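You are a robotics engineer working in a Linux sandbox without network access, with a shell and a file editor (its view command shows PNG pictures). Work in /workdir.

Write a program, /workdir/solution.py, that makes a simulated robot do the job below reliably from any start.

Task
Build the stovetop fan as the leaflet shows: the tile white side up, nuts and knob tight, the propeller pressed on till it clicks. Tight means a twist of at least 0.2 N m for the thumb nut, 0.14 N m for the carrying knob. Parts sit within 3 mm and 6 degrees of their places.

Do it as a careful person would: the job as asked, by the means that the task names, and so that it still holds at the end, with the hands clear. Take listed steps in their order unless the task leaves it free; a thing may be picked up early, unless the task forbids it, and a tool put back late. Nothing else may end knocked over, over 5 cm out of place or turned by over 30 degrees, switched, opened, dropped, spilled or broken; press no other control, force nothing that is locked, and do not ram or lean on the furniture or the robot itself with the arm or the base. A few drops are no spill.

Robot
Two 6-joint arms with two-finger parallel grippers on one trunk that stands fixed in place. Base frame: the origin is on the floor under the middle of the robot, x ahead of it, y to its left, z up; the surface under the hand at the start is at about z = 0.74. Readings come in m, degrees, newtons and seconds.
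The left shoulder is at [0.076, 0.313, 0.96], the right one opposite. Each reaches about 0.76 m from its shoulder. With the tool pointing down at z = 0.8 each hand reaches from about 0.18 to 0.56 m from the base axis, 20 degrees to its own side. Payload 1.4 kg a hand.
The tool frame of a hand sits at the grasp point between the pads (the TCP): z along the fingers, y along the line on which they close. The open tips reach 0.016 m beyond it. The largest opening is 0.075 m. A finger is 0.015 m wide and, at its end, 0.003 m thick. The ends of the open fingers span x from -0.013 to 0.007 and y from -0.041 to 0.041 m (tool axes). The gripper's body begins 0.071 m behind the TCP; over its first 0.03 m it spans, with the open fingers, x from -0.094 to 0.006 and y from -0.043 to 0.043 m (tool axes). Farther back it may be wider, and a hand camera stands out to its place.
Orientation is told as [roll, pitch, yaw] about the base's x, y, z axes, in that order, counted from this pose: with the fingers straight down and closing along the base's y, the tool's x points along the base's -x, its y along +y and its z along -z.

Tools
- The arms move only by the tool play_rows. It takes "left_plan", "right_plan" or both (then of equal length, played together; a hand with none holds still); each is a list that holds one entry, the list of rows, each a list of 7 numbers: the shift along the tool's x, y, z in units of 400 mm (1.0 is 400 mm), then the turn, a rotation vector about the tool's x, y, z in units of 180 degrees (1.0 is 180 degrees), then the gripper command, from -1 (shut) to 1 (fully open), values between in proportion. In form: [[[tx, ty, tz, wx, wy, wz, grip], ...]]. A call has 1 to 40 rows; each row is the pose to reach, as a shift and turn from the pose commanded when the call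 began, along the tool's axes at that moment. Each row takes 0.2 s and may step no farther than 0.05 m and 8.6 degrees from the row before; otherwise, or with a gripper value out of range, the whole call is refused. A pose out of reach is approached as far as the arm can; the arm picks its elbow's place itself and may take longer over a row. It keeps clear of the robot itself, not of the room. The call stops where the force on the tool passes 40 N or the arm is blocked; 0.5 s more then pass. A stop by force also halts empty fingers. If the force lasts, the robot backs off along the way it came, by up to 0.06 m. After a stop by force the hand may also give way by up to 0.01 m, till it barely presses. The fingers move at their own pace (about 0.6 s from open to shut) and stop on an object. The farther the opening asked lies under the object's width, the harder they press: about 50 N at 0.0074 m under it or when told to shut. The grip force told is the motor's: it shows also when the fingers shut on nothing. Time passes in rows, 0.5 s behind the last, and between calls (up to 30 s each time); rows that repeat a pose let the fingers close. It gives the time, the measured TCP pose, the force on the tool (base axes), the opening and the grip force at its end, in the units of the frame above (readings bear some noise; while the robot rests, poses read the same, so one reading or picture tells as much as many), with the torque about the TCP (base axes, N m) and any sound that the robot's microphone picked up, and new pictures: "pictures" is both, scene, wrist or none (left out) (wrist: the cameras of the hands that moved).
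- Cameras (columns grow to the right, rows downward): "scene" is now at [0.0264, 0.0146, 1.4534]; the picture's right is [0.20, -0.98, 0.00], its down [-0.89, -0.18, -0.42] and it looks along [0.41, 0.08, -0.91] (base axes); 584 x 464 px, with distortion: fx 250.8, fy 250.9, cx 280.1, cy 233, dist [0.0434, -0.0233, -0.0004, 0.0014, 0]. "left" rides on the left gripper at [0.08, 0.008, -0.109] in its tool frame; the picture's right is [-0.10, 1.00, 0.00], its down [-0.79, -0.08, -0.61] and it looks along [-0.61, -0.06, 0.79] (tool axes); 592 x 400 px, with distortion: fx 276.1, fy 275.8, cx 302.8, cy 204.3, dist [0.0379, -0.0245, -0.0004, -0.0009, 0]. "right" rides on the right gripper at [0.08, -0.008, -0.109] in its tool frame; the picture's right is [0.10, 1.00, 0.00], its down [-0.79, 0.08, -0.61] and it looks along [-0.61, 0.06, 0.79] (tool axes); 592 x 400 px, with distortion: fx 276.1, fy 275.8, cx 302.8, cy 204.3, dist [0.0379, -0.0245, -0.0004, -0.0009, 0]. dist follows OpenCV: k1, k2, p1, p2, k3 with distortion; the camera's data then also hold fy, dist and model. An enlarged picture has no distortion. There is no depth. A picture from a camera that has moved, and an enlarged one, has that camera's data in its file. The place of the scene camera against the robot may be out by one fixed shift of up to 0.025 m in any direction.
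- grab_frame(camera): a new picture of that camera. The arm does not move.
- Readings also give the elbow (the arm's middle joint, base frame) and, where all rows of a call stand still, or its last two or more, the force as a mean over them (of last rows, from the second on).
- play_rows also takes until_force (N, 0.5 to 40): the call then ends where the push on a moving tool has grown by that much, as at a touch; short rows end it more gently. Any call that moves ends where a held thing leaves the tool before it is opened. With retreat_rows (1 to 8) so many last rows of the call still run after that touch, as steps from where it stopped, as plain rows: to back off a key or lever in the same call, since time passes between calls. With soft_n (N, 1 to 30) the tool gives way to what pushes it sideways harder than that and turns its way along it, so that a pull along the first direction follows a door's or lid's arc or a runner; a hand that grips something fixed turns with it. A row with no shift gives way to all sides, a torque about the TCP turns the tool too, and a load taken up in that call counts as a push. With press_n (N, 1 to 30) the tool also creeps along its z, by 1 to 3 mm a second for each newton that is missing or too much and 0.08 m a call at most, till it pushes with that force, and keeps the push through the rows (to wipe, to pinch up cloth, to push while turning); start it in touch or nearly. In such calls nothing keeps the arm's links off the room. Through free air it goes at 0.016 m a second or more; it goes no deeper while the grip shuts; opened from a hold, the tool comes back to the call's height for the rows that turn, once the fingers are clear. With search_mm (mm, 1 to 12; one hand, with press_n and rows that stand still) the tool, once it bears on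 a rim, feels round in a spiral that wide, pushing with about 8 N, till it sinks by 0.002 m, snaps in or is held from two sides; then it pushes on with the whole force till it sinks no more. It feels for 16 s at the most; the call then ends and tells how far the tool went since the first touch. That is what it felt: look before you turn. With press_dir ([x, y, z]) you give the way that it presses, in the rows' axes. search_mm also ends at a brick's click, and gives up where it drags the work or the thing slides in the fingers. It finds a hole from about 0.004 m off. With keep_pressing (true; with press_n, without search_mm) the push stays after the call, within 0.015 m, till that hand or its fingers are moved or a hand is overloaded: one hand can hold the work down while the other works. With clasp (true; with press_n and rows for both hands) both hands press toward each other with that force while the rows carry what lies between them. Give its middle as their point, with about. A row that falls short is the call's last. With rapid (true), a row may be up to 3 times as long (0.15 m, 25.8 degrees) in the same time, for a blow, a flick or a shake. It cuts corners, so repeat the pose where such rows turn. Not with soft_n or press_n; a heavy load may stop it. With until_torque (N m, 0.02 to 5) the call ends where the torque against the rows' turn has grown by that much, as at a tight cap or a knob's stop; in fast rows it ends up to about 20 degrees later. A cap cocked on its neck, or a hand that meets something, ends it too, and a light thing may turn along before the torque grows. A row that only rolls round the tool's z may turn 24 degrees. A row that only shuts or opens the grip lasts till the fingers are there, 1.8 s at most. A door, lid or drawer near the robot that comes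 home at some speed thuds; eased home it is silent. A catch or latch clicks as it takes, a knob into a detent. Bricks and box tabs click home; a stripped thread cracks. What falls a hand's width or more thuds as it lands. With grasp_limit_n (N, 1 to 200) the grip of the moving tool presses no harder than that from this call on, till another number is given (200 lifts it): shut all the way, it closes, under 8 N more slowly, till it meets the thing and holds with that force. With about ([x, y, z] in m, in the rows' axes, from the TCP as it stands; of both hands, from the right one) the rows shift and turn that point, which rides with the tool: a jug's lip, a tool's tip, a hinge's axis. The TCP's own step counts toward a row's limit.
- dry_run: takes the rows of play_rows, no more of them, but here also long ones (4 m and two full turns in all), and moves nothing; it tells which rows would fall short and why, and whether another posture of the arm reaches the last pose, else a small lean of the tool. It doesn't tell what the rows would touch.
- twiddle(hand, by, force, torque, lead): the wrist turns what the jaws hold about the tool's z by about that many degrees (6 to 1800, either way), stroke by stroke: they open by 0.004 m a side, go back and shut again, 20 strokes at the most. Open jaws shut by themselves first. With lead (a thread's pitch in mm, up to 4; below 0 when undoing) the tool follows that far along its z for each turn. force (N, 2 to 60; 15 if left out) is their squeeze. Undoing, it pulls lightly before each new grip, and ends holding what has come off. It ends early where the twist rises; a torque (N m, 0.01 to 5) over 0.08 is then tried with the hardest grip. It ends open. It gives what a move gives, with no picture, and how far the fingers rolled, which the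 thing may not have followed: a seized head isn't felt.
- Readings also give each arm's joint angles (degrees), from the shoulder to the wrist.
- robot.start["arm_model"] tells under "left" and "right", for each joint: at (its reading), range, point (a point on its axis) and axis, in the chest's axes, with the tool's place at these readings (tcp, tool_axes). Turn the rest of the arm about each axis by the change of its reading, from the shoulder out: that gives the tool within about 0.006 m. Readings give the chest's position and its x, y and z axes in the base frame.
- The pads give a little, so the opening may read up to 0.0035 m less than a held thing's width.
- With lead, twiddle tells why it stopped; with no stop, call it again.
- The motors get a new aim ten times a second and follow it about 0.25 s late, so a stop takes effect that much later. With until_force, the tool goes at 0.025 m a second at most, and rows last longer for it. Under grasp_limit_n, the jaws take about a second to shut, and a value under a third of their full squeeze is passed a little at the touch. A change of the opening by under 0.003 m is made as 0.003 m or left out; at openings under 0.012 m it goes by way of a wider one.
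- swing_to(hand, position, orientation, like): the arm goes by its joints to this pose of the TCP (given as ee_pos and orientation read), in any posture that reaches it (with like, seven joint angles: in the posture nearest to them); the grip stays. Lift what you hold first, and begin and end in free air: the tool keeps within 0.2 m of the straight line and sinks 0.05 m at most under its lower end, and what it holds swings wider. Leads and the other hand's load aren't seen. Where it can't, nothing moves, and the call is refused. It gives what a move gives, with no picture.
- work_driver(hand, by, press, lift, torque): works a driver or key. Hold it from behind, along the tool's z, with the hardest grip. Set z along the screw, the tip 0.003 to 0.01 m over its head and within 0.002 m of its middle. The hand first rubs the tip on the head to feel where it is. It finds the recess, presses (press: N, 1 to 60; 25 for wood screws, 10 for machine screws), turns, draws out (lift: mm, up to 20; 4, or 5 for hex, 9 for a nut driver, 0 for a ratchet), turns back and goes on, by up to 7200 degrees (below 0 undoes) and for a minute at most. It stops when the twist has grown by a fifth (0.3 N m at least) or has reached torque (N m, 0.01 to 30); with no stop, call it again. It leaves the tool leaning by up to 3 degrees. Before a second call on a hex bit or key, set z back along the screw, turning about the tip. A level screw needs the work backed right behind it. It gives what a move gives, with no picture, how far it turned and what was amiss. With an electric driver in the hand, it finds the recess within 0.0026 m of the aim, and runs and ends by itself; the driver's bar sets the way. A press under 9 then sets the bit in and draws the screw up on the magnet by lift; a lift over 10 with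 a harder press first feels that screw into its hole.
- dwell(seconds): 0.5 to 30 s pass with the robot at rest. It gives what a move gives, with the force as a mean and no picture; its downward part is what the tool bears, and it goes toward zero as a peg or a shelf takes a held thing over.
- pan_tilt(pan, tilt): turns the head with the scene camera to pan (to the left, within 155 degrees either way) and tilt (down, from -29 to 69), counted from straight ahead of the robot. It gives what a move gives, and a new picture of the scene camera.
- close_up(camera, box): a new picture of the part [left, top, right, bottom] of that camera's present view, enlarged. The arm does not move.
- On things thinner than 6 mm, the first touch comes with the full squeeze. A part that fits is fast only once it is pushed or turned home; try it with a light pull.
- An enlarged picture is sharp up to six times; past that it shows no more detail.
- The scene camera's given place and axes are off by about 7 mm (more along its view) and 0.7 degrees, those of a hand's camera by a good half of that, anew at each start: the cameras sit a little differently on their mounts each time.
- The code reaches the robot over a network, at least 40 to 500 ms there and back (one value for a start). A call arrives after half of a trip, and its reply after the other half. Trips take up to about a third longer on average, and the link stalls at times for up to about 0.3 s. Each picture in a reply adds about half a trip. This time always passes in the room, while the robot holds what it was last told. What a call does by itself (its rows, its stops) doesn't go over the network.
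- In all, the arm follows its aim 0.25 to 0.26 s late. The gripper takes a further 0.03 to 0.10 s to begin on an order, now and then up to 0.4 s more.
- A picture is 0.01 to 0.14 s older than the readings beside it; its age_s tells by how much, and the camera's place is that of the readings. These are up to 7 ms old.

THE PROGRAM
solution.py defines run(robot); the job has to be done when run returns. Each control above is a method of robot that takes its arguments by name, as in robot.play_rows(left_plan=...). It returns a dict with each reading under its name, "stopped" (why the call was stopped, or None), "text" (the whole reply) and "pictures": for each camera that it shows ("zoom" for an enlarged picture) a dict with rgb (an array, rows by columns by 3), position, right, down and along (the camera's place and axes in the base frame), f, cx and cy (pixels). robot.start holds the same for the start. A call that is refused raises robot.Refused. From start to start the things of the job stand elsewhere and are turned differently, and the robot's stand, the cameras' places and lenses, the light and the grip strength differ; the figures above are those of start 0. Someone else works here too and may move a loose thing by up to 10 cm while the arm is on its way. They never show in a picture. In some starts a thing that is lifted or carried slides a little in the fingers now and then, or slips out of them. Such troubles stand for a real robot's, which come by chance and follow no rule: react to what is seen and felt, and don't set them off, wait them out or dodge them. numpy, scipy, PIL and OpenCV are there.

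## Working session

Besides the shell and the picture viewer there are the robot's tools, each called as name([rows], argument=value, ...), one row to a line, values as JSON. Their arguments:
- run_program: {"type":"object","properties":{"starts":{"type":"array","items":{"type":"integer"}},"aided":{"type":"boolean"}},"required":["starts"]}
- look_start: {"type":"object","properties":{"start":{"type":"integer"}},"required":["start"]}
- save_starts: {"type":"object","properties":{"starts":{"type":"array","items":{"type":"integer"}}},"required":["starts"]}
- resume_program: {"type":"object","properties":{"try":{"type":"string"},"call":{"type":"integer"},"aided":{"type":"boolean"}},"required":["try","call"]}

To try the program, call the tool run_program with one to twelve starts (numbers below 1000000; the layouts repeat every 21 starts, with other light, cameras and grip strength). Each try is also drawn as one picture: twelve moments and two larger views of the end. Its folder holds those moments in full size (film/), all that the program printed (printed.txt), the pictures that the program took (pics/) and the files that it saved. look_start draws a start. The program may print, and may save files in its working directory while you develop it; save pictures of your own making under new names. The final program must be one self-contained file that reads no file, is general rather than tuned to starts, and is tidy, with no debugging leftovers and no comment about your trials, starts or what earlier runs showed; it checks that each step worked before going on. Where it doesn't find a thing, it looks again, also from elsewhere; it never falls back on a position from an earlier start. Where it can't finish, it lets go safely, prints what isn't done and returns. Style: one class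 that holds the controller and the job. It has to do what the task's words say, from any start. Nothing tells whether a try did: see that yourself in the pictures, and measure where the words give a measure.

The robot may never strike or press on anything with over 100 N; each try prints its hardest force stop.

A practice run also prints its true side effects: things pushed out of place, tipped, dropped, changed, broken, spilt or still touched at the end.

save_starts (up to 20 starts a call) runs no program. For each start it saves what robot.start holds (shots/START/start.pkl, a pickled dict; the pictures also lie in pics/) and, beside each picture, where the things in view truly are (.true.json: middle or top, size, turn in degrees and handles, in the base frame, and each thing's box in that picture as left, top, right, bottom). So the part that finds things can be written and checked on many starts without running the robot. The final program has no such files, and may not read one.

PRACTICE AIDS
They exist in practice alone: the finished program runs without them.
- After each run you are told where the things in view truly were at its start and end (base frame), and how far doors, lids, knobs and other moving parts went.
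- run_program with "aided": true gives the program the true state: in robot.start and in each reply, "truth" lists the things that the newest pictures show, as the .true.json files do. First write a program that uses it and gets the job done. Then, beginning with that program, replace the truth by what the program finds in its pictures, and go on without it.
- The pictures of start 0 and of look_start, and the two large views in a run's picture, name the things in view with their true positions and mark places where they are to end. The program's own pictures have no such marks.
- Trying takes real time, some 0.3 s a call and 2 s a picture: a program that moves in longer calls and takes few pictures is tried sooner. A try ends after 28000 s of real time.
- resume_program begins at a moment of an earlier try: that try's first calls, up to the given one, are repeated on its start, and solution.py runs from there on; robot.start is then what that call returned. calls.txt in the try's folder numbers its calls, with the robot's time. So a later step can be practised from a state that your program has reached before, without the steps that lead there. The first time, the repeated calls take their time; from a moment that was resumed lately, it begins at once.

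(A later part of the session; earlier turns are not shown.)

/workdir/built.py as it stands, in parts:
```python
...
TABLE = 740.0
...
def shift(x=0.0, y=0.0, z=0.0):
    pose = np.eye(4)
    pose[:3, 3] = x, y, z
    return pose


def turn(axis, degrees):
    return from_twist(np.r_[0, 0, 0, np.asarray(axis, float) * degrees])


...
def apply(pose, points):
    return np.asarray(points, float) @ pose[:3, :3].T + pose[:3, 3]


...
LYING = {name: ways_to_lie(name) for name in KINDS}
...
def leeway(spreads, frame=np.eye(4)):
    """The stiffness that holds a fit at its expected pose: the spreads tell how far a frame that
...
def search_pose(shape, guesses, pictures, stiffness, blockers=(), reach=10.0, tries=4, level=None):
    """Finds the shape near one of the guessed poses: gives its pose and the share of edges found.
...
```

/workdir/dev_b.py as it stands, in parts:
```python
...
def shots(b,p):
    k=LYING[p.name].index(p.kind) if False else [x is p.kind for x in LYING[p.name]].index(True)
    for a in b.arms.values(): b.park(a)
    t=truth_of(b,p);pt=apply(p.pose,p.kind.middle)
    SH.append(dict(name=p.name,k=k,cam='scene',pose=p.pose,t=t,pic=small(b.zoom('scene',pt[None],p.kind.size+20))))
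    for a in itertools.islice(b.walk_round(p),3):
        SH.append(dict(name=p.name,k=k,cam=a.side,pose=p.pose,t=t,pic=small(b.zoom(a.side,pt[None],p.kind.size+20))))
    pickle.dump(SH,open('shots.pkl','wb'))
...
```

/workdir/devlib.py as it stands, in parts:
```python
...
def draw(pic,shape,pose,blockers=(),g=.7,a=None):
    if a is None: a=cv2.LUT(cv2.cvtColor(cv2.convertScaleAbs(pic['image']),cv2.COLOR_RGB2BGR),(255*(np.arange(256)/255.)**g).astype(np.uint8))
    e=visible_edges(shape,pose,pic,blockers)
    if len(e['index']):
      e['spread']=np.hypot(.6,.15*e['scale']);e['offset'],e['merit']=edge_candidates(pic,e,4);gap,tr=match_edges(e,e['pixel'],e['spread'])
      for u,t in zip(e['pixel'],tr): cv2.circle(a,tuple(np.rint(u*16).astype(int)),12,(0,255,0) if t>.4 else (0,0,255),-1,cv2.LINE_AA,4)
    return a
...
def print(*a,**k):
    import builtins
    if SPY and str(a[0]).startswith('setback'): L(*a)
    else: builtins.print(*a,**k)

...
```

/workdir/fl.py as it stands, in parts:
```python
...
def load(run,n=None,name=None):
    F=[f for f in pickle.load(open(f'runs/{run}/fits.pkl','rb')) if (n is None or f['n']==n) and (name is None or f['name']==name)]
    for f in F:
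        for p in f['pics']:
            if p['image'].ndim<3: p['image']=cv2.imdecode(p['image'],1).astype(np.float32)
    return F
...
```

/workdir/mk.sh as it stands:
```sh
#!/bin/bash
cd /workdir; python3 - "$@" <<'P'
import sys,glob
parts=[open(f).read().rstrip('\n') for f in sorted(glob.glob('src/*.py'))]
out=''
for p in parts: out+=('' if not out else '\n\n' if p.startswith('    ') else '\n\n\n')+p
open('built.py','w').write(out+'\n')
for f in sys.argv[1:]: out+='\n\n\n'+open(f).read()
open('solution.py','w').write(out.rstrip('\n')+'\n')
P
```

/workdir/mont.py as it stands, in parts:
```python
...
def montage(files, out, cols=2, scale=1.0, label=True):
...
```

```bash
cd /workdir; cat devlib.py dev_a.py dev_b.py st.py ed.py
```

```text
import pickle,os
np.set_printoptions(precision=2,suppress=True,linewidth=200)
def truth_pose(t):
    n=t['name'].split()[-1]; c=np.array(t['centre'])*1000
    return standing(c[0],c[1],t['yaw'])@shift(*{'foot':(0,18.5,0),'block':(0,3.5,0),'motor':(0,21.5,0)}.get(n,(0,0,0)))
def small(p): return {k:(np.clip(np.rint(v),0,255).astype(np.uint8) if k=='image' else v) for k,v in p.items() if isinstance(k,str)}
def draw(pic,shape,pose,blockers=(),g=.7,a=None):
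    if a is None: a=cv2.LUT(cv2.cvtColor(cv2.convertScaleAbs(pic['image']),cv2.COLOR_RGB2BGR),(255*(np.arange(256)/255.)**g).astype(np.uint8))
    e=visible_edges(shape,pose,pic,blockers)
    if len(e['index']):
      e['spread']=np.hypot(.6,.15*e['scale']);e['offset'],e['merit']=edge_candidates(pic,e,4);gap,tr=match_edges(e,e['pixel'],e['spread'])
      for u,t in zip(e['pixel'],tr): cv2.circle(a,tuple(np.rint(u*16).astype(int)),12,(0,255,0) if t>.4 else (0,0,255),-1,cv2.LINE_AA,4)
    return a
class Spy:
    """wraps the robot: counts calls, logs"""
    def __init__(s,robot,n=0): s._r=robot;s.n=n;s.start=robot.start;s.Refused=robot.Refused;s.t=0;s.truth=None;s.log=open('log.txt','w',buffering=1)
    def __getattr__(s,name):
        f=getattr(s._r,name)
        def g(**k):
            s.n+=1;r=f(**k);s.t=r.get('time',s.t);s.last=r
            if r.get('truth'): s.truth=r['truth']
            odd=[x for x in r if not x.startswith(('taken','left_','right_','chest','head','time','stopped','text','pictures','truth')) and 'times; it has' not in x and 'joints allow' not in x]
            if odd: L('ODD',name,{x:r[x] for x in odd})
            if r.get('stopped') or name in('twiddle',) or 'press_n' in k: L(name,{a:b for a,b in k.items() if 'plan' not in a},'->',' | '.join(l for l in r['text'].split('\n') if not l.startswith(('left_','right_','chest','head','time','left joints','right joints')))[:600])
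            return r
        return g
SPY=None
def L(*a):
    print(f'[{SPY.n} {SPY.t:.0f}s]',*a,file=SPY.log)
_search,_fit=search_pose,fit_pose
def named(shape): return next((n+'-'*i for n in LYING for i,k in enumerate(LYING[n]) if k.shape is shape),'fan' if len(shape['point'])>300 else 'fing')
DEPTH=[0];FITS=[]
def record(shape,pictures,blockers,pose,q,guess):
    d=to_twist(inv(guess)@pose);L(f'  fit {named(shape)} q={q:.2f} at',pose[:3,3],f'yaw {heading(pose[:3,0]):.1f} tilt {angle_between(pose[:3,2],Z):.1f} d',d)
    os.makedirs('fits',exist_ok=True)
    for i,p in enumerate(pictures): cv2.imwrite(f'fits/{SPY.n:04d}_{named(shape)}{i}.jpg',draw(p,shape,pose,blockers),[1,88])
    if q<.5 and len(FITS)<150: FITS.append(dict(n=SPY.n,name=named(shape),shape=shape,pose=pose,q=q,blockers=blockers,guess=guess,pics=[dict(small(p),image=cv2.imencode('.jpg',small(p)['image'],[1,97])[1]) for p in pictures]))
def search_pose(shape,guesses,pictures,stiffness,blockers=(),*a,**k):
    DEPTH[0]+=1;pose,q=_search(shape,guesses,pictures,stiffness,blockers,*a,**k);DEPTH[0]-=1
    record(shape,pictures,blockers,pose,q,guesses[len(guesses)//2]);return pose,q
def fit_pose(shape,pose0,pictures,stiffness,blockers=(),*a,**k):
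    pose,q=_fit(shape,pose0,pictures,stiffness,blockers,*a,**k)
    if not DEPTH[0]: record(shape,pictures,blockers,pose,q,pose0)
    return pose,q
_follow=FanBuilder.follow;MV=[]
def follow(s,arm,path,*a,**k):
    q0=arm.q;s0=arm.sag;r=_follow(s,arm,path,*a,**k);e=arm.q-path[-1];MV.append((SPY.n,arm.side,q0,[q0,*path][-2],path[-1],arm.q,s0,arm.strain,arm.load.name if arm.load else '',a,k))
    L(f'    mv {arm.side[0]} {arm.load.name if arm.load else ""} d',np.round(path[-1]-q0,1),'err',e,'mm',np.round((forward(arm.side,arm.q)-forward(arm.side,path[-1]))[:3,3],1),'F',arm.force,'sag',np.round(arm.sag,1));return r
FanBuilder.follow=follow
_watch=FanBuilder.watch
def watch(s,arm,seat,*a,**k):
    r=_watch(s,arm,seat,*a,**k);L('WATCH',arm.load.name,r[:3,3],'tilt',np.round(np.degrees(r[:2,2]),1),f'yaw {heading(r[:3,0]):.1f} q {arm.load.clarity:.2f} fan',np.round(s.foot.pose[:3,3],1),np.round(np.degrees(s.foot.pose[2,:2]),1));return r
FanBuilder.watch=watch
def part(b,name): return next(p for p in b.parts if p.name==name)
def begin(robot,ck=None):
    global SPY
    SPY=Spy(robot)
    if ck is None: return FanBuilder(SPY)
    b=FanBuilder.__new__(FanBuilder);d=pickle.load(open('/workdir/runs/'+ck,'rb'));SPY.n=d.pop('_n');b.__dict__.update(d);b.robot=SPY
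    for p in b.parts:
        p.kind=LYING[p.name][getattr(p,"lie",0)]
        if hasattr(p,'way'): p.way=Way(*p.way)
        if p is not b.foot or len(b.parts)==11: p.shape=p.kind.shape
    if not hasattr(b,'seats'): b.seats={'block':shift(-.8,0,84),'motor':shift(-.4,-25.5,123.6)}
    if not hasattr(b,'block'): b.block=SimpleNamespace(name='block',kind=KINDS['block'],shape=KINDS['block'].shape,pose=None,hand=None,fitted=True)
    if not hasattr(b,"fallen"): b.fallen=set()
    if not hasattr(b,'viewers'): b.viewers=[];b.head=SimpleNamespace(side='scene')
    b.block.kind=KINDS['block']
    if hasattr(b.block,'way'): b.block.way=Way(*b.block.way)
    for a in b.arms.values():
        if not hasattr(a,'looks'): a.looks=1
        if not hasattr(a,'strain'): a.strain=np.zeros(6)
    return b
def save(b,name):
    d={k:v for k,v in b.__dict__.items() if k!='robot'};d['_n']=SPY.n;d['cameras']={n:{k:v for k,v in c.items() if k in('pose','f','centre','size')} for n,c in b.cameras.items()}
    for p in b.parts: p.lie=next((i for i,k in enumerate(LYING[p.name]) if k is p.kind),0)
    W=[(p,p.way) for p in b.parts+[b.block] if hasattr(p,'way')]
    for p,w in W: p.way=tuple(w)
    pickle.dump(d,open(f'{name}.pkl','wb'))
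    for p,w in W: p.way=w
    L('checkpoint',name)
def guarded(f):
    def run(robot):
        import traceback
        try: f(robot)
        except Exception as e: L(traceback.format_exc());print('EXC',repr(e)[:200])
        pickle.dump(FITS,open('fits.pkl','wb'));pickle.dump(KD,open('kd.pkl','wb'));pickle.dump(MV,open('mv.pkl','wb'))
    return run
def stereo(b,arms,t,guess,tag=''):
    pics=[];keep=b.foot.pose
    for a in arms:
        b.foot.pose=keep
        p=b.look_at_fan(a,guess[:3,3],15 if not hasattr(a,'seen') else 4);a.seen=1
        pics.append(dict(p,pose=keep@inv(b.foot.pose)@p['pose']))
    b.foot.pose=keep
    P,q=fit_pose(t.shape,keep@guess,pics,leeway([5,5,5,5,5,5]),b.blockers([t]),3)
    R=inv(keep)@P;L('STEREO',tag,R[:3,3],'tilt',np.round(np.degrees(R[:2,2]),1),f'yaw {heading(R[:3,0]):.1f} q {q:.2f}');return R
def snap(b,o,pt,r=22):
    pic=b.zoom(o.side,apply(b.foot.pose,[pt]),r);cv2.imwrite(f'side{SPY.n:04d}.png',(255*(pic['image'][::-1,::-1,::-1].clip(0,255)/255)**.7).astype(np.uint8))
_send=FanBuilder.send;KD=[]
def send(s,arm,aims,*a,**k):
    r=_send(s,arm,aims,*a,**k);KD.append((SPY.n,arm.side,arm.aim,arm.q,arm.force,arm.torque,arm.load.name if arm.load else '',SPY.last.get(arm.side+'_grasp_force'),arm.width));return r
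FanBuilder.send=send
_measure=FanBuilder.measure
def measure(s,arm,p,seat):
    r=_measure(s,arm,p,seat);L('MEASURE',p.name,None if r is None else to_twist(r));return r
FanBuilder.measure=measure
_pick=FanBuilder.pick
def pick(s,p,way):
    L('PICK',p.name,tuple(way),p.pose[:2,3]);return _pick(s,p,way)
FanBuilder.pick=pick
def trace(name):
    f=getattr(FanBuilder,name)
    def g(s,*a,**k):
        L(name.upper(),*[x.name for x in a if hasattr(x,'kind')]);return f(s,*a,**k)
    setattr(FanBuilder,name,g)
for n in('tip_over','examine','make_reachable','draw_nearer','search','review','brace'): trace(n)
_squeeze=FanBuilder.squeeze
def squeeze(s,st,force):
    r=_squeeze(s,st,force);L('SQUEEZE',force,r.get('heard'),s.front.force,s.rear.force,np.round(apply(inv(s.tool(s.rear)),s.tool(s.front)[:3,3]),1));return r
FanBuilder.squeeze=squeeze
def print(*a,**k):
    import builtins
    if SPY and str(a[0]).startswith('setback'): L(*a)
    else: builtins.print(*a,**k)

_twist=FanBuilder.twist;TW=[]
def twist(s,arm):
    r=_twist(s,arm);TW.append(r);return r
FanBuilder.twist=twist
def logged(name):
    f=getattr(FanBuilder,name)
    def g(s,arm,p,sw,*a):
        TW.clear();r=f(s,arm,p,sw,*a);L(name.upper(),arm.side,len(sw),a,round(p.twist,2),'T',np.array(TW),'fan',s.foot.pose[:2,3],f'{heading(s.foot.pose[:3,0]):.1f} hand',to_twist(inv(s.foot.pose@sw[-1])@s.tool(arm))[[0,1,2,5]]);return r
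    setattr(FanBuilder,name,g)
logged('run_down');logged('tighten')

def tru(b,tag=''):
    if not b.robot.start.get('truth'): return
    b.call('grab_frame',camera='scene')
    foot=next((t for t in SPY.truth if t['name'].endswith('foot')),None)
    if foot is None: return
    F=truth_pose(foot);o=[]
    for t in SPY.truth:
        c=apply(inv(F),np.array(t['centre'])*1000)
        if np.linalg.norm(c[:2])<100 and t is not foot: o.append(f"{t['name'].split()[-1][:5]} {c[0]:.0f},{c[1]:.0f},{c[2]:.0f} y{wrap(t['yaw']-foot['yaw']):.0f} t{t['tilt']}")
    L('TRUE',tag,foot['centre'],foot['yaw'],' | '.join(o))
def whole(b,first=0,last=99):
    import time
    steps=list(b.steps().items())
    for k,(name,step) in enumerate(steps):
        if not first<=k<=last: continue
        L('STEP',k,name,f'cpu {time.process_time():.0f}')
        ok=b.attempt(step)
        tru(b,name)
        if k==0 and ok: L('offsets',[a.offsets for a in b.arms.values()],[p.name for p in b.parts if p.pose is None])
        if not ok: print('FAILED',name);L('FAILED',name);break
        save(b,f's{k}')
    else: print('DONE');L('DONE',f'cpu {time.process_time():.0f}')
    if last==99: b.attempt(b.clear_away);tru(b,'end')
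def knock(b,p,target):
    """dev only: tips an upright or lying part so that it lies as target"""
    import copy
    cur=p.kind
    # rotate cur's frame about Z so that a forward quarter turn gives target (up to yaw)
    for yaw in range(0,360,90):
        R=turn(Y,90)@turn(Z,yaw)@cur.rest@inv(target.rest)
        if R[2,2]>.97: break
    else: raise Exception('no quarter turn')
    k=tipped(KINDS[p.name],turn(Z,yaw)@cur.rest,target,cur.period if cur.period<360 else 360)
    if cur.onto is None: k.floor=cur.floor
    b.lay(p,k,p.pose@cur.rest@inv(k.rest));b.tip_over(p)
@guarded
def run(robot):
    whole(begin(robot))
SH=[]
def truth_of(b,p):
    b.call('grab_frame',camera='scene')
    T=[t for t in SPY.truth if t['name'].split()[-1]==p.name]
    t=min(T,key=lambda t:np.linalg.norm(np.array(t['centre'][:2])*1000-p.pose[:2,3]));L('TRUE',p.name,t['centre'],t['yaw'],t['tilt'],t['size']);return t
def shots(b,p):
    k=LYING[p.name].index(p.kind) if False else [x is p.kind for x in LYING[p.name]].index(True)
    for a in b.arms.values(): b.park(a)
    t=truth_of(b,p);pt=apply(p.pose,p.kind.middle)
    SH.append(dict(name=p.name,k=k,cam='scene',pose=p.pose,t=t,pic=small(b.zoom('scene',pt[None],p.kind.size+20))))
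    for a in itertools.islice(b.walk_round(p),3):
        SH.append(dict(name=p.name,k=k,cam=a.side,pose=p.pose,t=t,pic=small(b.zoom(a.side,pt[None],p.kind.size+20))))
    pickle.dump(SH,open('shots.pkl','wb'))
@guarded
def run(robot):
    global SEEN
    b=begin(robot);b.get_ready()
    x=int(round(robot.start['left_ee_pos'][0]*1e4))
    import glob
    st=next(s for s in (1,3,5,8) if int(round(pickle.load(open(f'/workdir/shots/{s}/start.pkl','rb'))['left_ee_pos'][0]*1e4))in range(x-8,x+9))
    SEEN=.25
    for n,idx in {1:[('nut',(1,2)),('block',(1,))],3:[('knob',(1,2)),('block',(2,))],5:[('tile',(1,2)),('spacer',(1,))],8:[('thermometer',(1,2)),('motor',(1,2))]}[st]:
        p=b.choose(n)
        try:
            b.make_ready(p);shots(b,p)
            for i in idx: knock(b,p,LYING[n][i]);shots(b,p)
            while p.kind.onto: b.tip_over(p);truth_of(b,p)
        except Setback as e:
            L('setback',e);b.free_hands();b.survey()
"""per step: time, picks, sinks, watches, setbacks"""
import re,sys,glob
for d in sorted(glob.glob(f'runs/{sys.argv[1]}_start*'),key=lambda d:int(d.split('start')[1])):
    L=open(d+'/log.txt').read().split('\n');o=[];cur=None
    for l in L:
        m=re.match(r'\[(\d+) (\d+)s\] STEP (\d+)',l)
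        if m: cur=dict(k=int(m[3]),s=0,w=0,b=0,p=0,way='');o.append(cur)
        elif cur:
            if re.search(r'mv . \w+ d \[ ?-?0\.0* +[\d.]+ +-?0\.0* +-?0\.0* +-?0\.0* +-?0\.0* *\]',l) and float(re.findall(r'-?[\d.]+',l.split(' d ')[1])[1])>1: cur['s']+=1
            cur['w']+='WATCH' in l;cur['b']+='setback' in l
            m=re.search(r"PICK \w+ \('(\w)\w+', (\d+), (-?\d+)",l)
            if m: cur['p']+=1;cur['way']=m[1]+m[3]
    print(d.split('_')[1].ljust(8),' '.join(f"{c['k']}:{c['way']}/{c['s']}/{c['w']}{'!'*c['b']}".ljust(12) for c in o if c['k']>=2))
def sub(f,a,b,c=1):
    f=f if '.' in f else next(__import__('glob').iglob(f'src/{f}_*.py'))
    s=open(f).read(); assert a in s,(f,a); open(f,'w').write(s.replace(a,b) if c==0 else s.replace(a,b,c))
def setfn(f,name,new):
    """replace the def called name (method or function) by new text"""
    import re
    f=f if '.' in f else next(__import__('glob').iglob(f'src/{f}_*.py'))
    s=open(f).read();m=re.search(r'^( *)def '+name+r'\(',s,re.M);assert m,(f,name);ind=m.group(1)
    e=re.search(r'\n+(?= {0,%d}\S)'%len(ind),s[m.end():]);end=m.end()+e.start() if e else len(s.rstrip('\n'))
    new=new.strip('\n')
    open(f,'w').write(s[:m.start()]+new+s[end:] if new else s[:m.start()].rstrip('\n')+s[end:])
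```

```bash
cd /workdir; nproc; cat off.py; cat mont.py; python3 - <<'P'
import pickle
for s in (1,3,5,8):
    S=pickle.load(open(f'runs/070_start{s}/shots.pkl','rb'))
    for x in S: print(s,x['name'],x['k'],x['cam'],x['t']['centre'],x['t']['yaw'],x['t']['tilt'],x['t']['size'])
P
```

```text
2
import pickle
exec(open('built.py').read())
np.set_printoptions(precision=1,suppress=True,linewidth=200)
def state(ck):
    b=FanBuilder.__new__(FanBuilder);d=pickle.load(open('/workdir/runs/'+ck,'rb'));d.pop('_n');b.__dict__.update(d)
    for p in b.parts:
        p.kind=KINDS[p.name]
        if p is not b.foot: p.shape=p.kind.shape
    return b
_state=state
def state(ck):
    b=_state(ck)
    if not hasattr(b,'seats'): b.seats={'block':shift(-.8,0,84),'motor':shift(-.4,-25.5,123.6)}
    for a in b.arms.values():
        if not hasattr(a,'strain'): a.strain=np.zeros(6)
    return b
import sys, cv2, numpy as np
def montage(files, out, cols=2, scale=1.0, label=True):
    ims=[]
    for f in files:
        im=cv2.imread(f) if isinstance(f,str) else f
        if scale!=1: im=cv2.resize(im,None,fx=scale,fy=scale,interpolation=cv2.INTER_AREA if scale<1 else cv2.INTER_CUBIC)
        im=im.copy()
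        if label and isinstance(f,str): cv2.putText(im,'/'.join(f.split('/')[-3:]).replace('pics/',''),(4,14),0,0.45,(0,255,255),1)
        ims.append(im)
    h=max(i.shape[0] for i in ims); w=max(i.shape[1] for i in ims)
    rows=(len(ims)+cols-1)//cols
    M=np.zeros((rows*h,cols*w,3),np.uint8)
    for k,im in enumerate(ims):
        r,c=divmod(k,cols); M[r*h:r*h+im.shape[0],c*w:c*w+im.shape[1]]=im
    cv2.imwrite(out,M)
if __name__=='__main__':
    montage(sys.argv[4:],sys.argv[1],int(sys.argv[2]),float(sys.argv[3]))
1 nut 0 scene [0.381, -0.318, 0.747] 40.0 0 [0.027, 0.027, 0.014]
1 nut 0 right [0.381, -0.318, 0.747] 40.0 0 [0.027, 0.027, 0.014]
1 nut 0 right [0.381, -0.318, 0.747] 40.0 0 [0.027, 0.027, 0.014]
1 nut 0 right [0.381, -0.318, 0.747] 40.0 0 [0.027, 0.027, 0.014]
1 block 0 scene [0.587, 0.217, 0.79] -105.0 0 [0.15, 0.059, 0.101]
1 block 0 left [0.587, 0.217, 0.79] -105.0 0 [0.15, 0.059, 0.101]
1 block 0 left [0.587, 0.217, 0.79] -105.0 0 [0.15, 0.059, 0.101]
1 block 0 left [0.587, 0.217, 0.79] -105.0 0 [0.15, 0.059, 0.101]
1 block 1 scene [0.587, 0.217, 0.79] -105.0 0 [0.15, 0.059, 0.101]
1 block 1 left [0.587, 0.217, 0.79] -105.0 0 [0.15, 0.059, 0.101]
1 block 1 left [0.587, 0.217, 0.79] -105.0 0 [0.15, 0.059, 0.101]
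1 block 1 left [0.587, 0.217, 0.79] -105.0 0 [0.15, 0.059, 0.101]
3 knob 0 scene [0.597, 0.168, 0.754] -151.0 0 [0.03, 0.03, 0.029]
3 knob 0 left [0.597, 0.168, 0.754] -151.0 0 [0.03, 0.03, 0.029]
3 knob 0 left [0.597, 0.168, 0.754] -151.0 0 [0.03, 0.03, 0.029]
3 knob 0 left [0.597, 0.168, 0.754] -151.0 0 [0.03, 0.03, 0.029]
3 knob 1 scene [0.378, 0.236, 0.755] -12.0 93 [0.03, 0.03, 0.029]
3 knob 1 left [0.378, 0.236, 0.755] -12.0 93 [0.03, 0.03, 0.029]
3 knob 1 left [0.378, 0.236, 0.755] -12.0 93 [0.03, 0.03, 0.029]
3 knob 1 left [0.378, 0.236, 0.755] -12.0 93 [0.03, 0.03, 0.029]
3 knob 2 scene [0.416, -0.119, 0.755] -115.0 177 [0.03, 0.03, 0.029]
3 knob 2 right [0.416, -0.119, 0.755] -115.0 177 [0.03, 0.03, 0.029]
3 knob 2 right [0.416, -0.119, 0.755] -115.0 177 [0.03, 0.03, 0.029]
3 knob 2 right [0.416, -0.119, 0.755] -115.0 177 [0.03, 0.03, 0.029]
3 block 0 scene [0.456, 0.117, 0.79] -44.0 0 [0.15, 0.059, 0.101]
3 block 0 left [0.456, 0.117, 0.79] -44.0 0 [0.15, 0.059, 0.101]
3 block 0 left [0.456, 0.117, 0.79] -44.0 0 [0.15, 0.059, 0.101]
3 block 0 left [0.456, 0.117, 0.79] -44.0 0 [0.15, 0.059, 0.101]
3 block 2 scene [0.334, -0.332, 0.769] 6.0 90 [0.15, 0.059, 0.101]
3 block 2 right [0.334, -0.332, 0.769] 6.0 90 [0.15, 0.059, 0.101]
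3 block 2 right [0.334, -0.332, 0.769] 6.0 90 [0.15, 0.059, 0.101]
3 block 2 left [0.334, -0.332, 0.769] 6.0 90 [0.15, 0.059, 0.101]
5 tile 0 scene [0.55, 0.313, 0.745] 97.0 0 [0.04, 0.04, 0.01]
5 tile 0 left [0.55, 0.313, 0.745] 97.0 0 [0.04, 0.04, 0.01]
5 tile 0 left [0.55, 0.313, 0.745] 97.0 0 [0.04, 0.04, 0.01]
5 tile 0 left [0.55, 0.313, 0.745] 97.0 0 [0.04, 0.04, 0.01]
5 tile 1 scene [0.466, 0.286, 0.76] 2.0 90 [0.04, 0.04, 0.01]
5 tile 1 left [0.466, 0.286, 0.76] 2.0 90 [0.04, 0.04, 0.01]
5 tile 1 left [0.466, 0.286, 0.76] 2.0 90 [0.04, 0.04, 0.01]
5 tile 1 left [0.466, 0.286, 0.76] 2.0 90 [0.04, 0.04, 0.01]
5 spacer 0 scene [0.465, 0.054, 0.745] 142.0 0 [0.022, 0.022, 0.01]
5 spacer 0 left [0.465, 0.054, 0.745] 142.0 0 [0.022, 0.022, 0.01]
5 spacer 0 left [0.465, 0.054, 0.745] 142.0 0 [0.022, 0.022, 0.01]
5 spacer 0 left [0.465, 0.054, 0.745] 142.0 0 [0.022, 0.022, 0.01]
5 spacer 1 scene [0.346, -0.156, 0.75] -158.0 90 [0.022, 0.022, 0.01]
5 spacer 1 right [0.346, -0.156, 0.75] -158.0 90 [0.022, 0.022, 0.01]
5 spacer 1 right [0.346, -0.156, 0.75] -158.0 90 [0.022, 0.022, 0.01]
5 spacer 1 right [0.346, -0.156, 0.75] -158.0 90 [0.022, 0.022, 0.01]
8 thermometer 0 scene [0.45, 0.301, 0.747] 53.0 0 [0.038, 0.038, 0.015]
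8 thermometer 0 left [0.45, 0.301, 0.747] 53.0 0 [0.038, 0.038, 0.015]
8 thermometer 0 left [0.45, 0.301, 0.747] 53.0 0 [0.038, 0.038, 0.015]
8 thermometer 0 left [0.45, 0.301, 0.747] 53.0 0 [0.038, 0.038, 0.015]
8 thermometer 1 scene [0.416, 0.315, 0.759] 177.0 90 [0.038, 0.038, 0.015]
8 thermometer 1 left [0.416, 0.315, 0.759] 177.0 90 [0.038, 0.038, 0.015]
8 thermometer 1 left [0.416, 0.315, 0.759] 177.0 90 [0.038, 0.038, 0.015]
8 thermometer 1 left [0.416, 0.315, 0.759] 177.0 90 [0.038, 0.038, 0.015]
8 thermometer 2 scene [0.425, 0.319, 0.747] -152.0 180 [0.038, 0.038, 0.015]
8 thermometer 2 left [0.425, 0.319, 0.747] -152.0 180 [0.038, 0.038, 0.015]
8 thermometer 2 left [0.425, 0.319, 0.747] -152.0 180 [0.038, 0.038, 0.015]
8 thermometer 2 left [0.425, 0.319, 0.747] -152.0 180 [0.038, 0.038, 0.015]
8 motor 0 scene [0.458, -0.14, 0.755] -108.0 90 [0.038, 0.03, 0.043]
8 motor 0 right [0.458, -0.14, 0.755] -108.0 90 [0.038, 0.03, 0.043]
8 motor 0 right [0.458, -0.14, 0.755] -108.0 90 [0.038, 0.03, 0.043]
8 motor 0 right [0.458, -0.14, 0.755] -108.0 90 [0.038, 0.03, 0.043]
8 motor 1 scene [0.34, 0.195, 0.761] 166.0 0 [0.038, 0.03, 0.043]
8 motor 1 left [0.34, 0.195, 0.761] 166.0 0 [0.038, 0.03, 0.043]
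8 motor 1 left [0.34, 0.195, 0.761] 166.0 0 [0.038, 0.03, 0.043]
8 motor 1 left [0.34, 0.195, 0.761] 166.0 0 [0.038, 0.03, 0.043]
8 motor 2 scene [0.341, -0.21, 0.756] 129.0 99 [0.038, 0.03, 0.043]
8 motor 2 right [0.341, -0.21, 0.756] 129.0 99 [0.038, 0.03, 0.043]
8 motor 2 right [0.341, -0.21, 0.756] 129.0 99 [0.038, 0.03, 0.043]
8 motor 2 right [0.341, -0.21, 0.756] 129.0 99 [0.038, 0.03, 0.043]
```

```bash
cd /workdir; cat > tmp/disc.py <<'P'
import pickle,sys
exec(open('built.py').read())
np.set_printoptions(precision=2,suppress=True,linewidth=200)
exec(open('devlib.py').read().split('def draw(')[1].split('class Spy')[0].join(['def draw(','']))
from mont import montage
ims=[]
names=sys.argv[1:]
for s in (1,3,5,8):
    S=pickle.load(open(f'runs/070_start{s}/shots.pkl','rb'))
    for x in S:
        if names and x['name'] not in names: continue
        if s==1 and x['name']=='block' and x['k']==1: x['k']=1
        pic=dict(x['pic'],image=x['pic']['image'].astype(np.float32))
        eye=pic['pose'][:3,3];K=LYING[x['name']]
        p0=apply(x['pose'],K[x['k']].middle);fits=[]
        for kind in K:
            point=eye+(p0-eye)*(TABLE+kind.middle[2]-eye[2])/(p0[2]-eye[2])
            guesses=[shift(*point)@turn(Z,yaw)@shift(*-kind.middle) for yaw in np.arange(0,max(kind.period,1),8 if kind.size>50 else 12)]
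            pose,q=search_pose(kind.shape,guesses,[pic],leeway([50,50,4,.5,.5,10]),(),reach=8+kind.size/4,tries=8,level=TABLE)
            fits.append((q,pose))
        qs=np.array([f[0] for f in fits])
        print(s,x['name'],x['k'],x['cam'],qs,'OK' if qs.argmax()==x['k'] else 'WRONG',f"{qs[x['k']]-np.delete(qs,x['k']).max():.2f}",np.array([f[1][2,3]-TABLE for f in fits]))
        a=draw(pic,K[x['k']].shape,fits[x['k']][1]);h,w=a.shape[:2];a=a[:,(w-h)//2:(w+h)//2];ims.append(cv2.resize(a,(380,380)))
montage(ims,'tmp/disc.png',4)
P
./mk.sh; python3 tmp/disc.py
```

```text
1 nut 0 scene [0.8  0.54 0.53] OK 0.26 [ 2.84 -7.17  0.21]
1 nut 0 right [0.81 0.62 0.56] OK 0.19 [-0.06 -7.42  2.2 ]
1 nut 0 right [0.81 0.65 0.58] OK 0.17 [-0.64 -6.42  1.82]
1 nut 0 right [0.8  0.62 0.56] OK 0.18 [-0.67 -6.32  1.77]
1 block 0 scene [0.79 0.28 0.42] OK 0.37 [-0.94  7.45 -3.17]
1 block 0 left [0.75 0.3  0.42] OK 0.33 [-1.14  0.96  0.75]
1 block 0 left [0.6  0.31 0.37] OK 0.24 [-3.02 -1.03  0.76]
1 block 0 left [0.61 0.29 0.32] OK 0.29 [-0.28 -3.5   0.96]
1 block 1 scene [0.37 0.62 0.65] WRONG -0.03 [-5.26 -1.22 -8.32]
1 block 1 left [0.26 0.65 0.46] OK 0.20 [-6.41 -2.85 -0.24]
1 block 1 left [0.28 0.57 0.41] OK 0.16 [-8.62 -3.27  1.44]
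1 block 1 left [0.31 0.63 0.66] WRONG -0.02 [-4.07 -2.2  -9.5 ]
3 knob 0 scene [0.76 0.52 0.45] OK 0.25 [-2.11 -5.14  1.19]
3 knob 0 left [0.34 0.31 0.26] OK 0.03 [3.76 7.64 1.07]
3 knob 0 left [0.78 0.51 0.24] OK 0.27 [-2.11 -0.02 -1.13]
3 knob 0 left [0.73 0.53 0.39] OK 0.19 [-1.39 -6.19  3.32]
3 knob 1 scene [0.37 0.8  0.41] OK 0.39 [-0.81  5.77 -3.37]
3 knob 1 left [0.33 0.47 0.29] OK 0.14 [ 1.14 -1.41  6.66]
3 knob 1 left [0.32 0.71 0.29] OK 0.39 [ -0.25  -2.12 -11.19]
3 knob 1 left [0.33 0.8  0.32] OK 0.47 [ 5.36 -1.39  2.97]
3 knob 2 scene [0.81 0.41 0.76] WRONG -0.05 [-4.09 -9.97 -0.07]
3 knob 2 right [0.62 0.48 0.81] OK 0.19 [-11.63  -3.57   1.72]
3 knob 2 right [0.65 0.49 0.79] OK 0.14 [-10.97   2.2    1.65]
3 knob 2 right [0.62 0.52 0.84] OK 0.22 [-11.78  -2.98   1.77]
3 block 0 scene [0.8  0.34 0.46] OK 0.34 [-1.22  3.2  -6.06]
3 block 0 left [0.51 0.4  0.47] OK 0.05 [-1.74  2.04  0.54]
3 block 0 left [0.64 0.38 0.48] OK 0.16 [-2.9   3.26  1.64]
3 block 0 left [0.65 0.36 0.39] OK 0.27 [-1.05 -4.47 -1.9 ]
3 block 2 scene [0.37 0.46 0.81] OK 0.35 [-3.86 -7.15  0.48]
3 block 2 right [0.33 0.46 0.69] OK 0.23 [-3.58  2.82 -3.25]
3 block 2 right [0.32 0.58 0.76] OK 0.17 [-7.79  2.88 -3.62]
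3 block 2 left [0.38 0.55 0.78] OK 0.23 [-7.67  9.92  0.39]
5 tile 0 scene [0.89 0.48 0.86] OK 0.03 [-1.87  7.4  -1.15]
5 tile 0 left [0.87 0.45 0.79] OK 0.08 [-4.34 -9.89 -3.33]
5 tile 0 left [0.88 0.35 0.78] OK 0.10 [-4.96 -9.99 -4.63]
5 tile 0 left [0.88 0.44 0.78] OK 0.10 [ -3.83 -11.05  -3.32]
5 tile 1 scene [0.33 0.82 0.26] OK 0.50 [-0.38 -2.67  0.11]
5 tile 1 left [0.3  0.83 0.32] OK 0.51 [ -1.69  -2.79 -11.43]
5 tile 1 left [0.35 0.87 0.35] OK 0.51 [-11.5   -3.85 -11.12]
5 tile 1 left [0.28 0.84 0.33] OK 0.51 [-1.81 -3.05 10.43]
5 spacer 0 scene [0.88 0.44] OK 0.45 [-0.78 -1.95]
5 spacer 0 left [0.47 0.45] OK 0.03 [-0.99 -9.18]
5 spacer 0 left [0.64 0.62] OK 0.02 [ -2.85 -10.82]
5 spacer 0 left [0.65 0.64] OK 0.01 [ -2.03 -11.57]
5 spacer 1 scene [0.33 0.83] OK 0.50 [-0.97 -1.39]
5 spacer 1 right [0.25 0.8 ] OK 0.55 [-2.68 -1.02]
5 spacer 1 right [0.32 0.81] OK 0.50 [ 2.52 -1.81]
5 spacer 1 right [0.32 0.83] OK 0.51 [-1.49 -2.29]
8 thermometer 0 scene [0.71 0.48 0.71] WRONG -0.00 [ 1.01 -3.22  1.12]
8 thermometer 0 left [0.63 0.44 0.61] OK 0.02 [ -2.71 -12.4   -1.16]
8 thermometer 0 left [0.65 0.39 0.61] OK 0.04 [ -2.35 -12.34  -0.24]
8 thermometer 0 left [0.6  0.49 0.62] WRONG -0.02 [ -1.4  -23.79  -0.97]
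8 thermometer 1 scene [0.28 0.78 0.33] OK 0.45 [ 0.12 -5.51 -0.22]
8 thermometer 1 left [0.16 0.76 0.17] OK 0.59 [ 1.11 -2.55 -1.98]
8 thermometer 1 left [0.29 0.83 0.27] OK 0.54 [-5.41 -4.05 -1.78]
8 thermometer 1 left [0.22 0.8  0.28] OK 0.52 [-1.79 -4.22 -2.12]
8 thermometer 2 scene [0.52 0.48 0.84] OK 0.32 [ 1.94 -0.77  0.4 ]
8 thermometer 2 left [0.56 0.38 0.75] OK 0.20 [ 0.66 -9.5  -2.73]
8 thermometer 2 left [0.57 0.38 0.81] OK 0.24 [ 1.37  0.41 -1.26]
8 thermometer 2 left [0.56 0.37 0.81] OK 0.24 [ 1.34 -0.96 -1.  ]
8 motor 0 scene [0.82 0.71 0.78] OK 0.04 [ 0.72 -5.22  0.28]
8 motor 0 right [0.73 0.58 0.46] OK 0.15 [-2.18 -2.73 -2.61]
8 motor 0 right [0.8  0.64 0.73] OK 0.07 [-0.01  2.38 -1.44]
8 motor 0 right [0.71 0.47 0.69] OK 0.02 [-1.55 14.16 -8.98]
8 motor 1 scene [0.55 0.84 0.62] OK 0.22 [-6.71 -4.91 -5.8 ]
8 motor 1 left [0.6  0.72 0.74] WRONG -0.02 [-3.44 -4.   -6.94]
8 motor 1 left [0.53 0.73 0.52] OK 0.21 [-3.29 -3.86 -4.55]
8 motor 1 left [0.57 0.83 0.62] OK 0.21 [-3.97 -4.89 -9.49]
8 motor 2 scene [0.53 0.49 0.83] OK 0.30 [ 1.77  4.89 -0.14]
8 motor 2 right [0.49 0.32 0.83] OK 0.34 [-2.63 14.85 -3.76]
8 motor 2 right [0.39 0.34 0.84] OK 0.45 [-0.5   0.32 -3.04]
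8 motor 2 right [0.57 0.38 0.64] OK 0.07 [-2.01 -3.18 -2.87]
```

View /workdir/tmp/disc.png

```text
read_image /workdir/tmp/disc.png failed: ret.returncode=1, ret.stderr=b'convert: the picture is 1520x6840 pixels; each side may be at most 4096\n'
```

```bash
cd /workdir; python3 tmp/disc.py spacer tile thermometer >/dev/null; python3 -c "
import cv2
a=cv2.imread('tmp/disc.png');print(a.shape);cv2.imwrite('tmp/disc.png',cv2.resize(a,None,fx=.75,fy=.75,interpolation=cv2.INTER_AREA))"
```

```text
(2660, 1520, 3)
```

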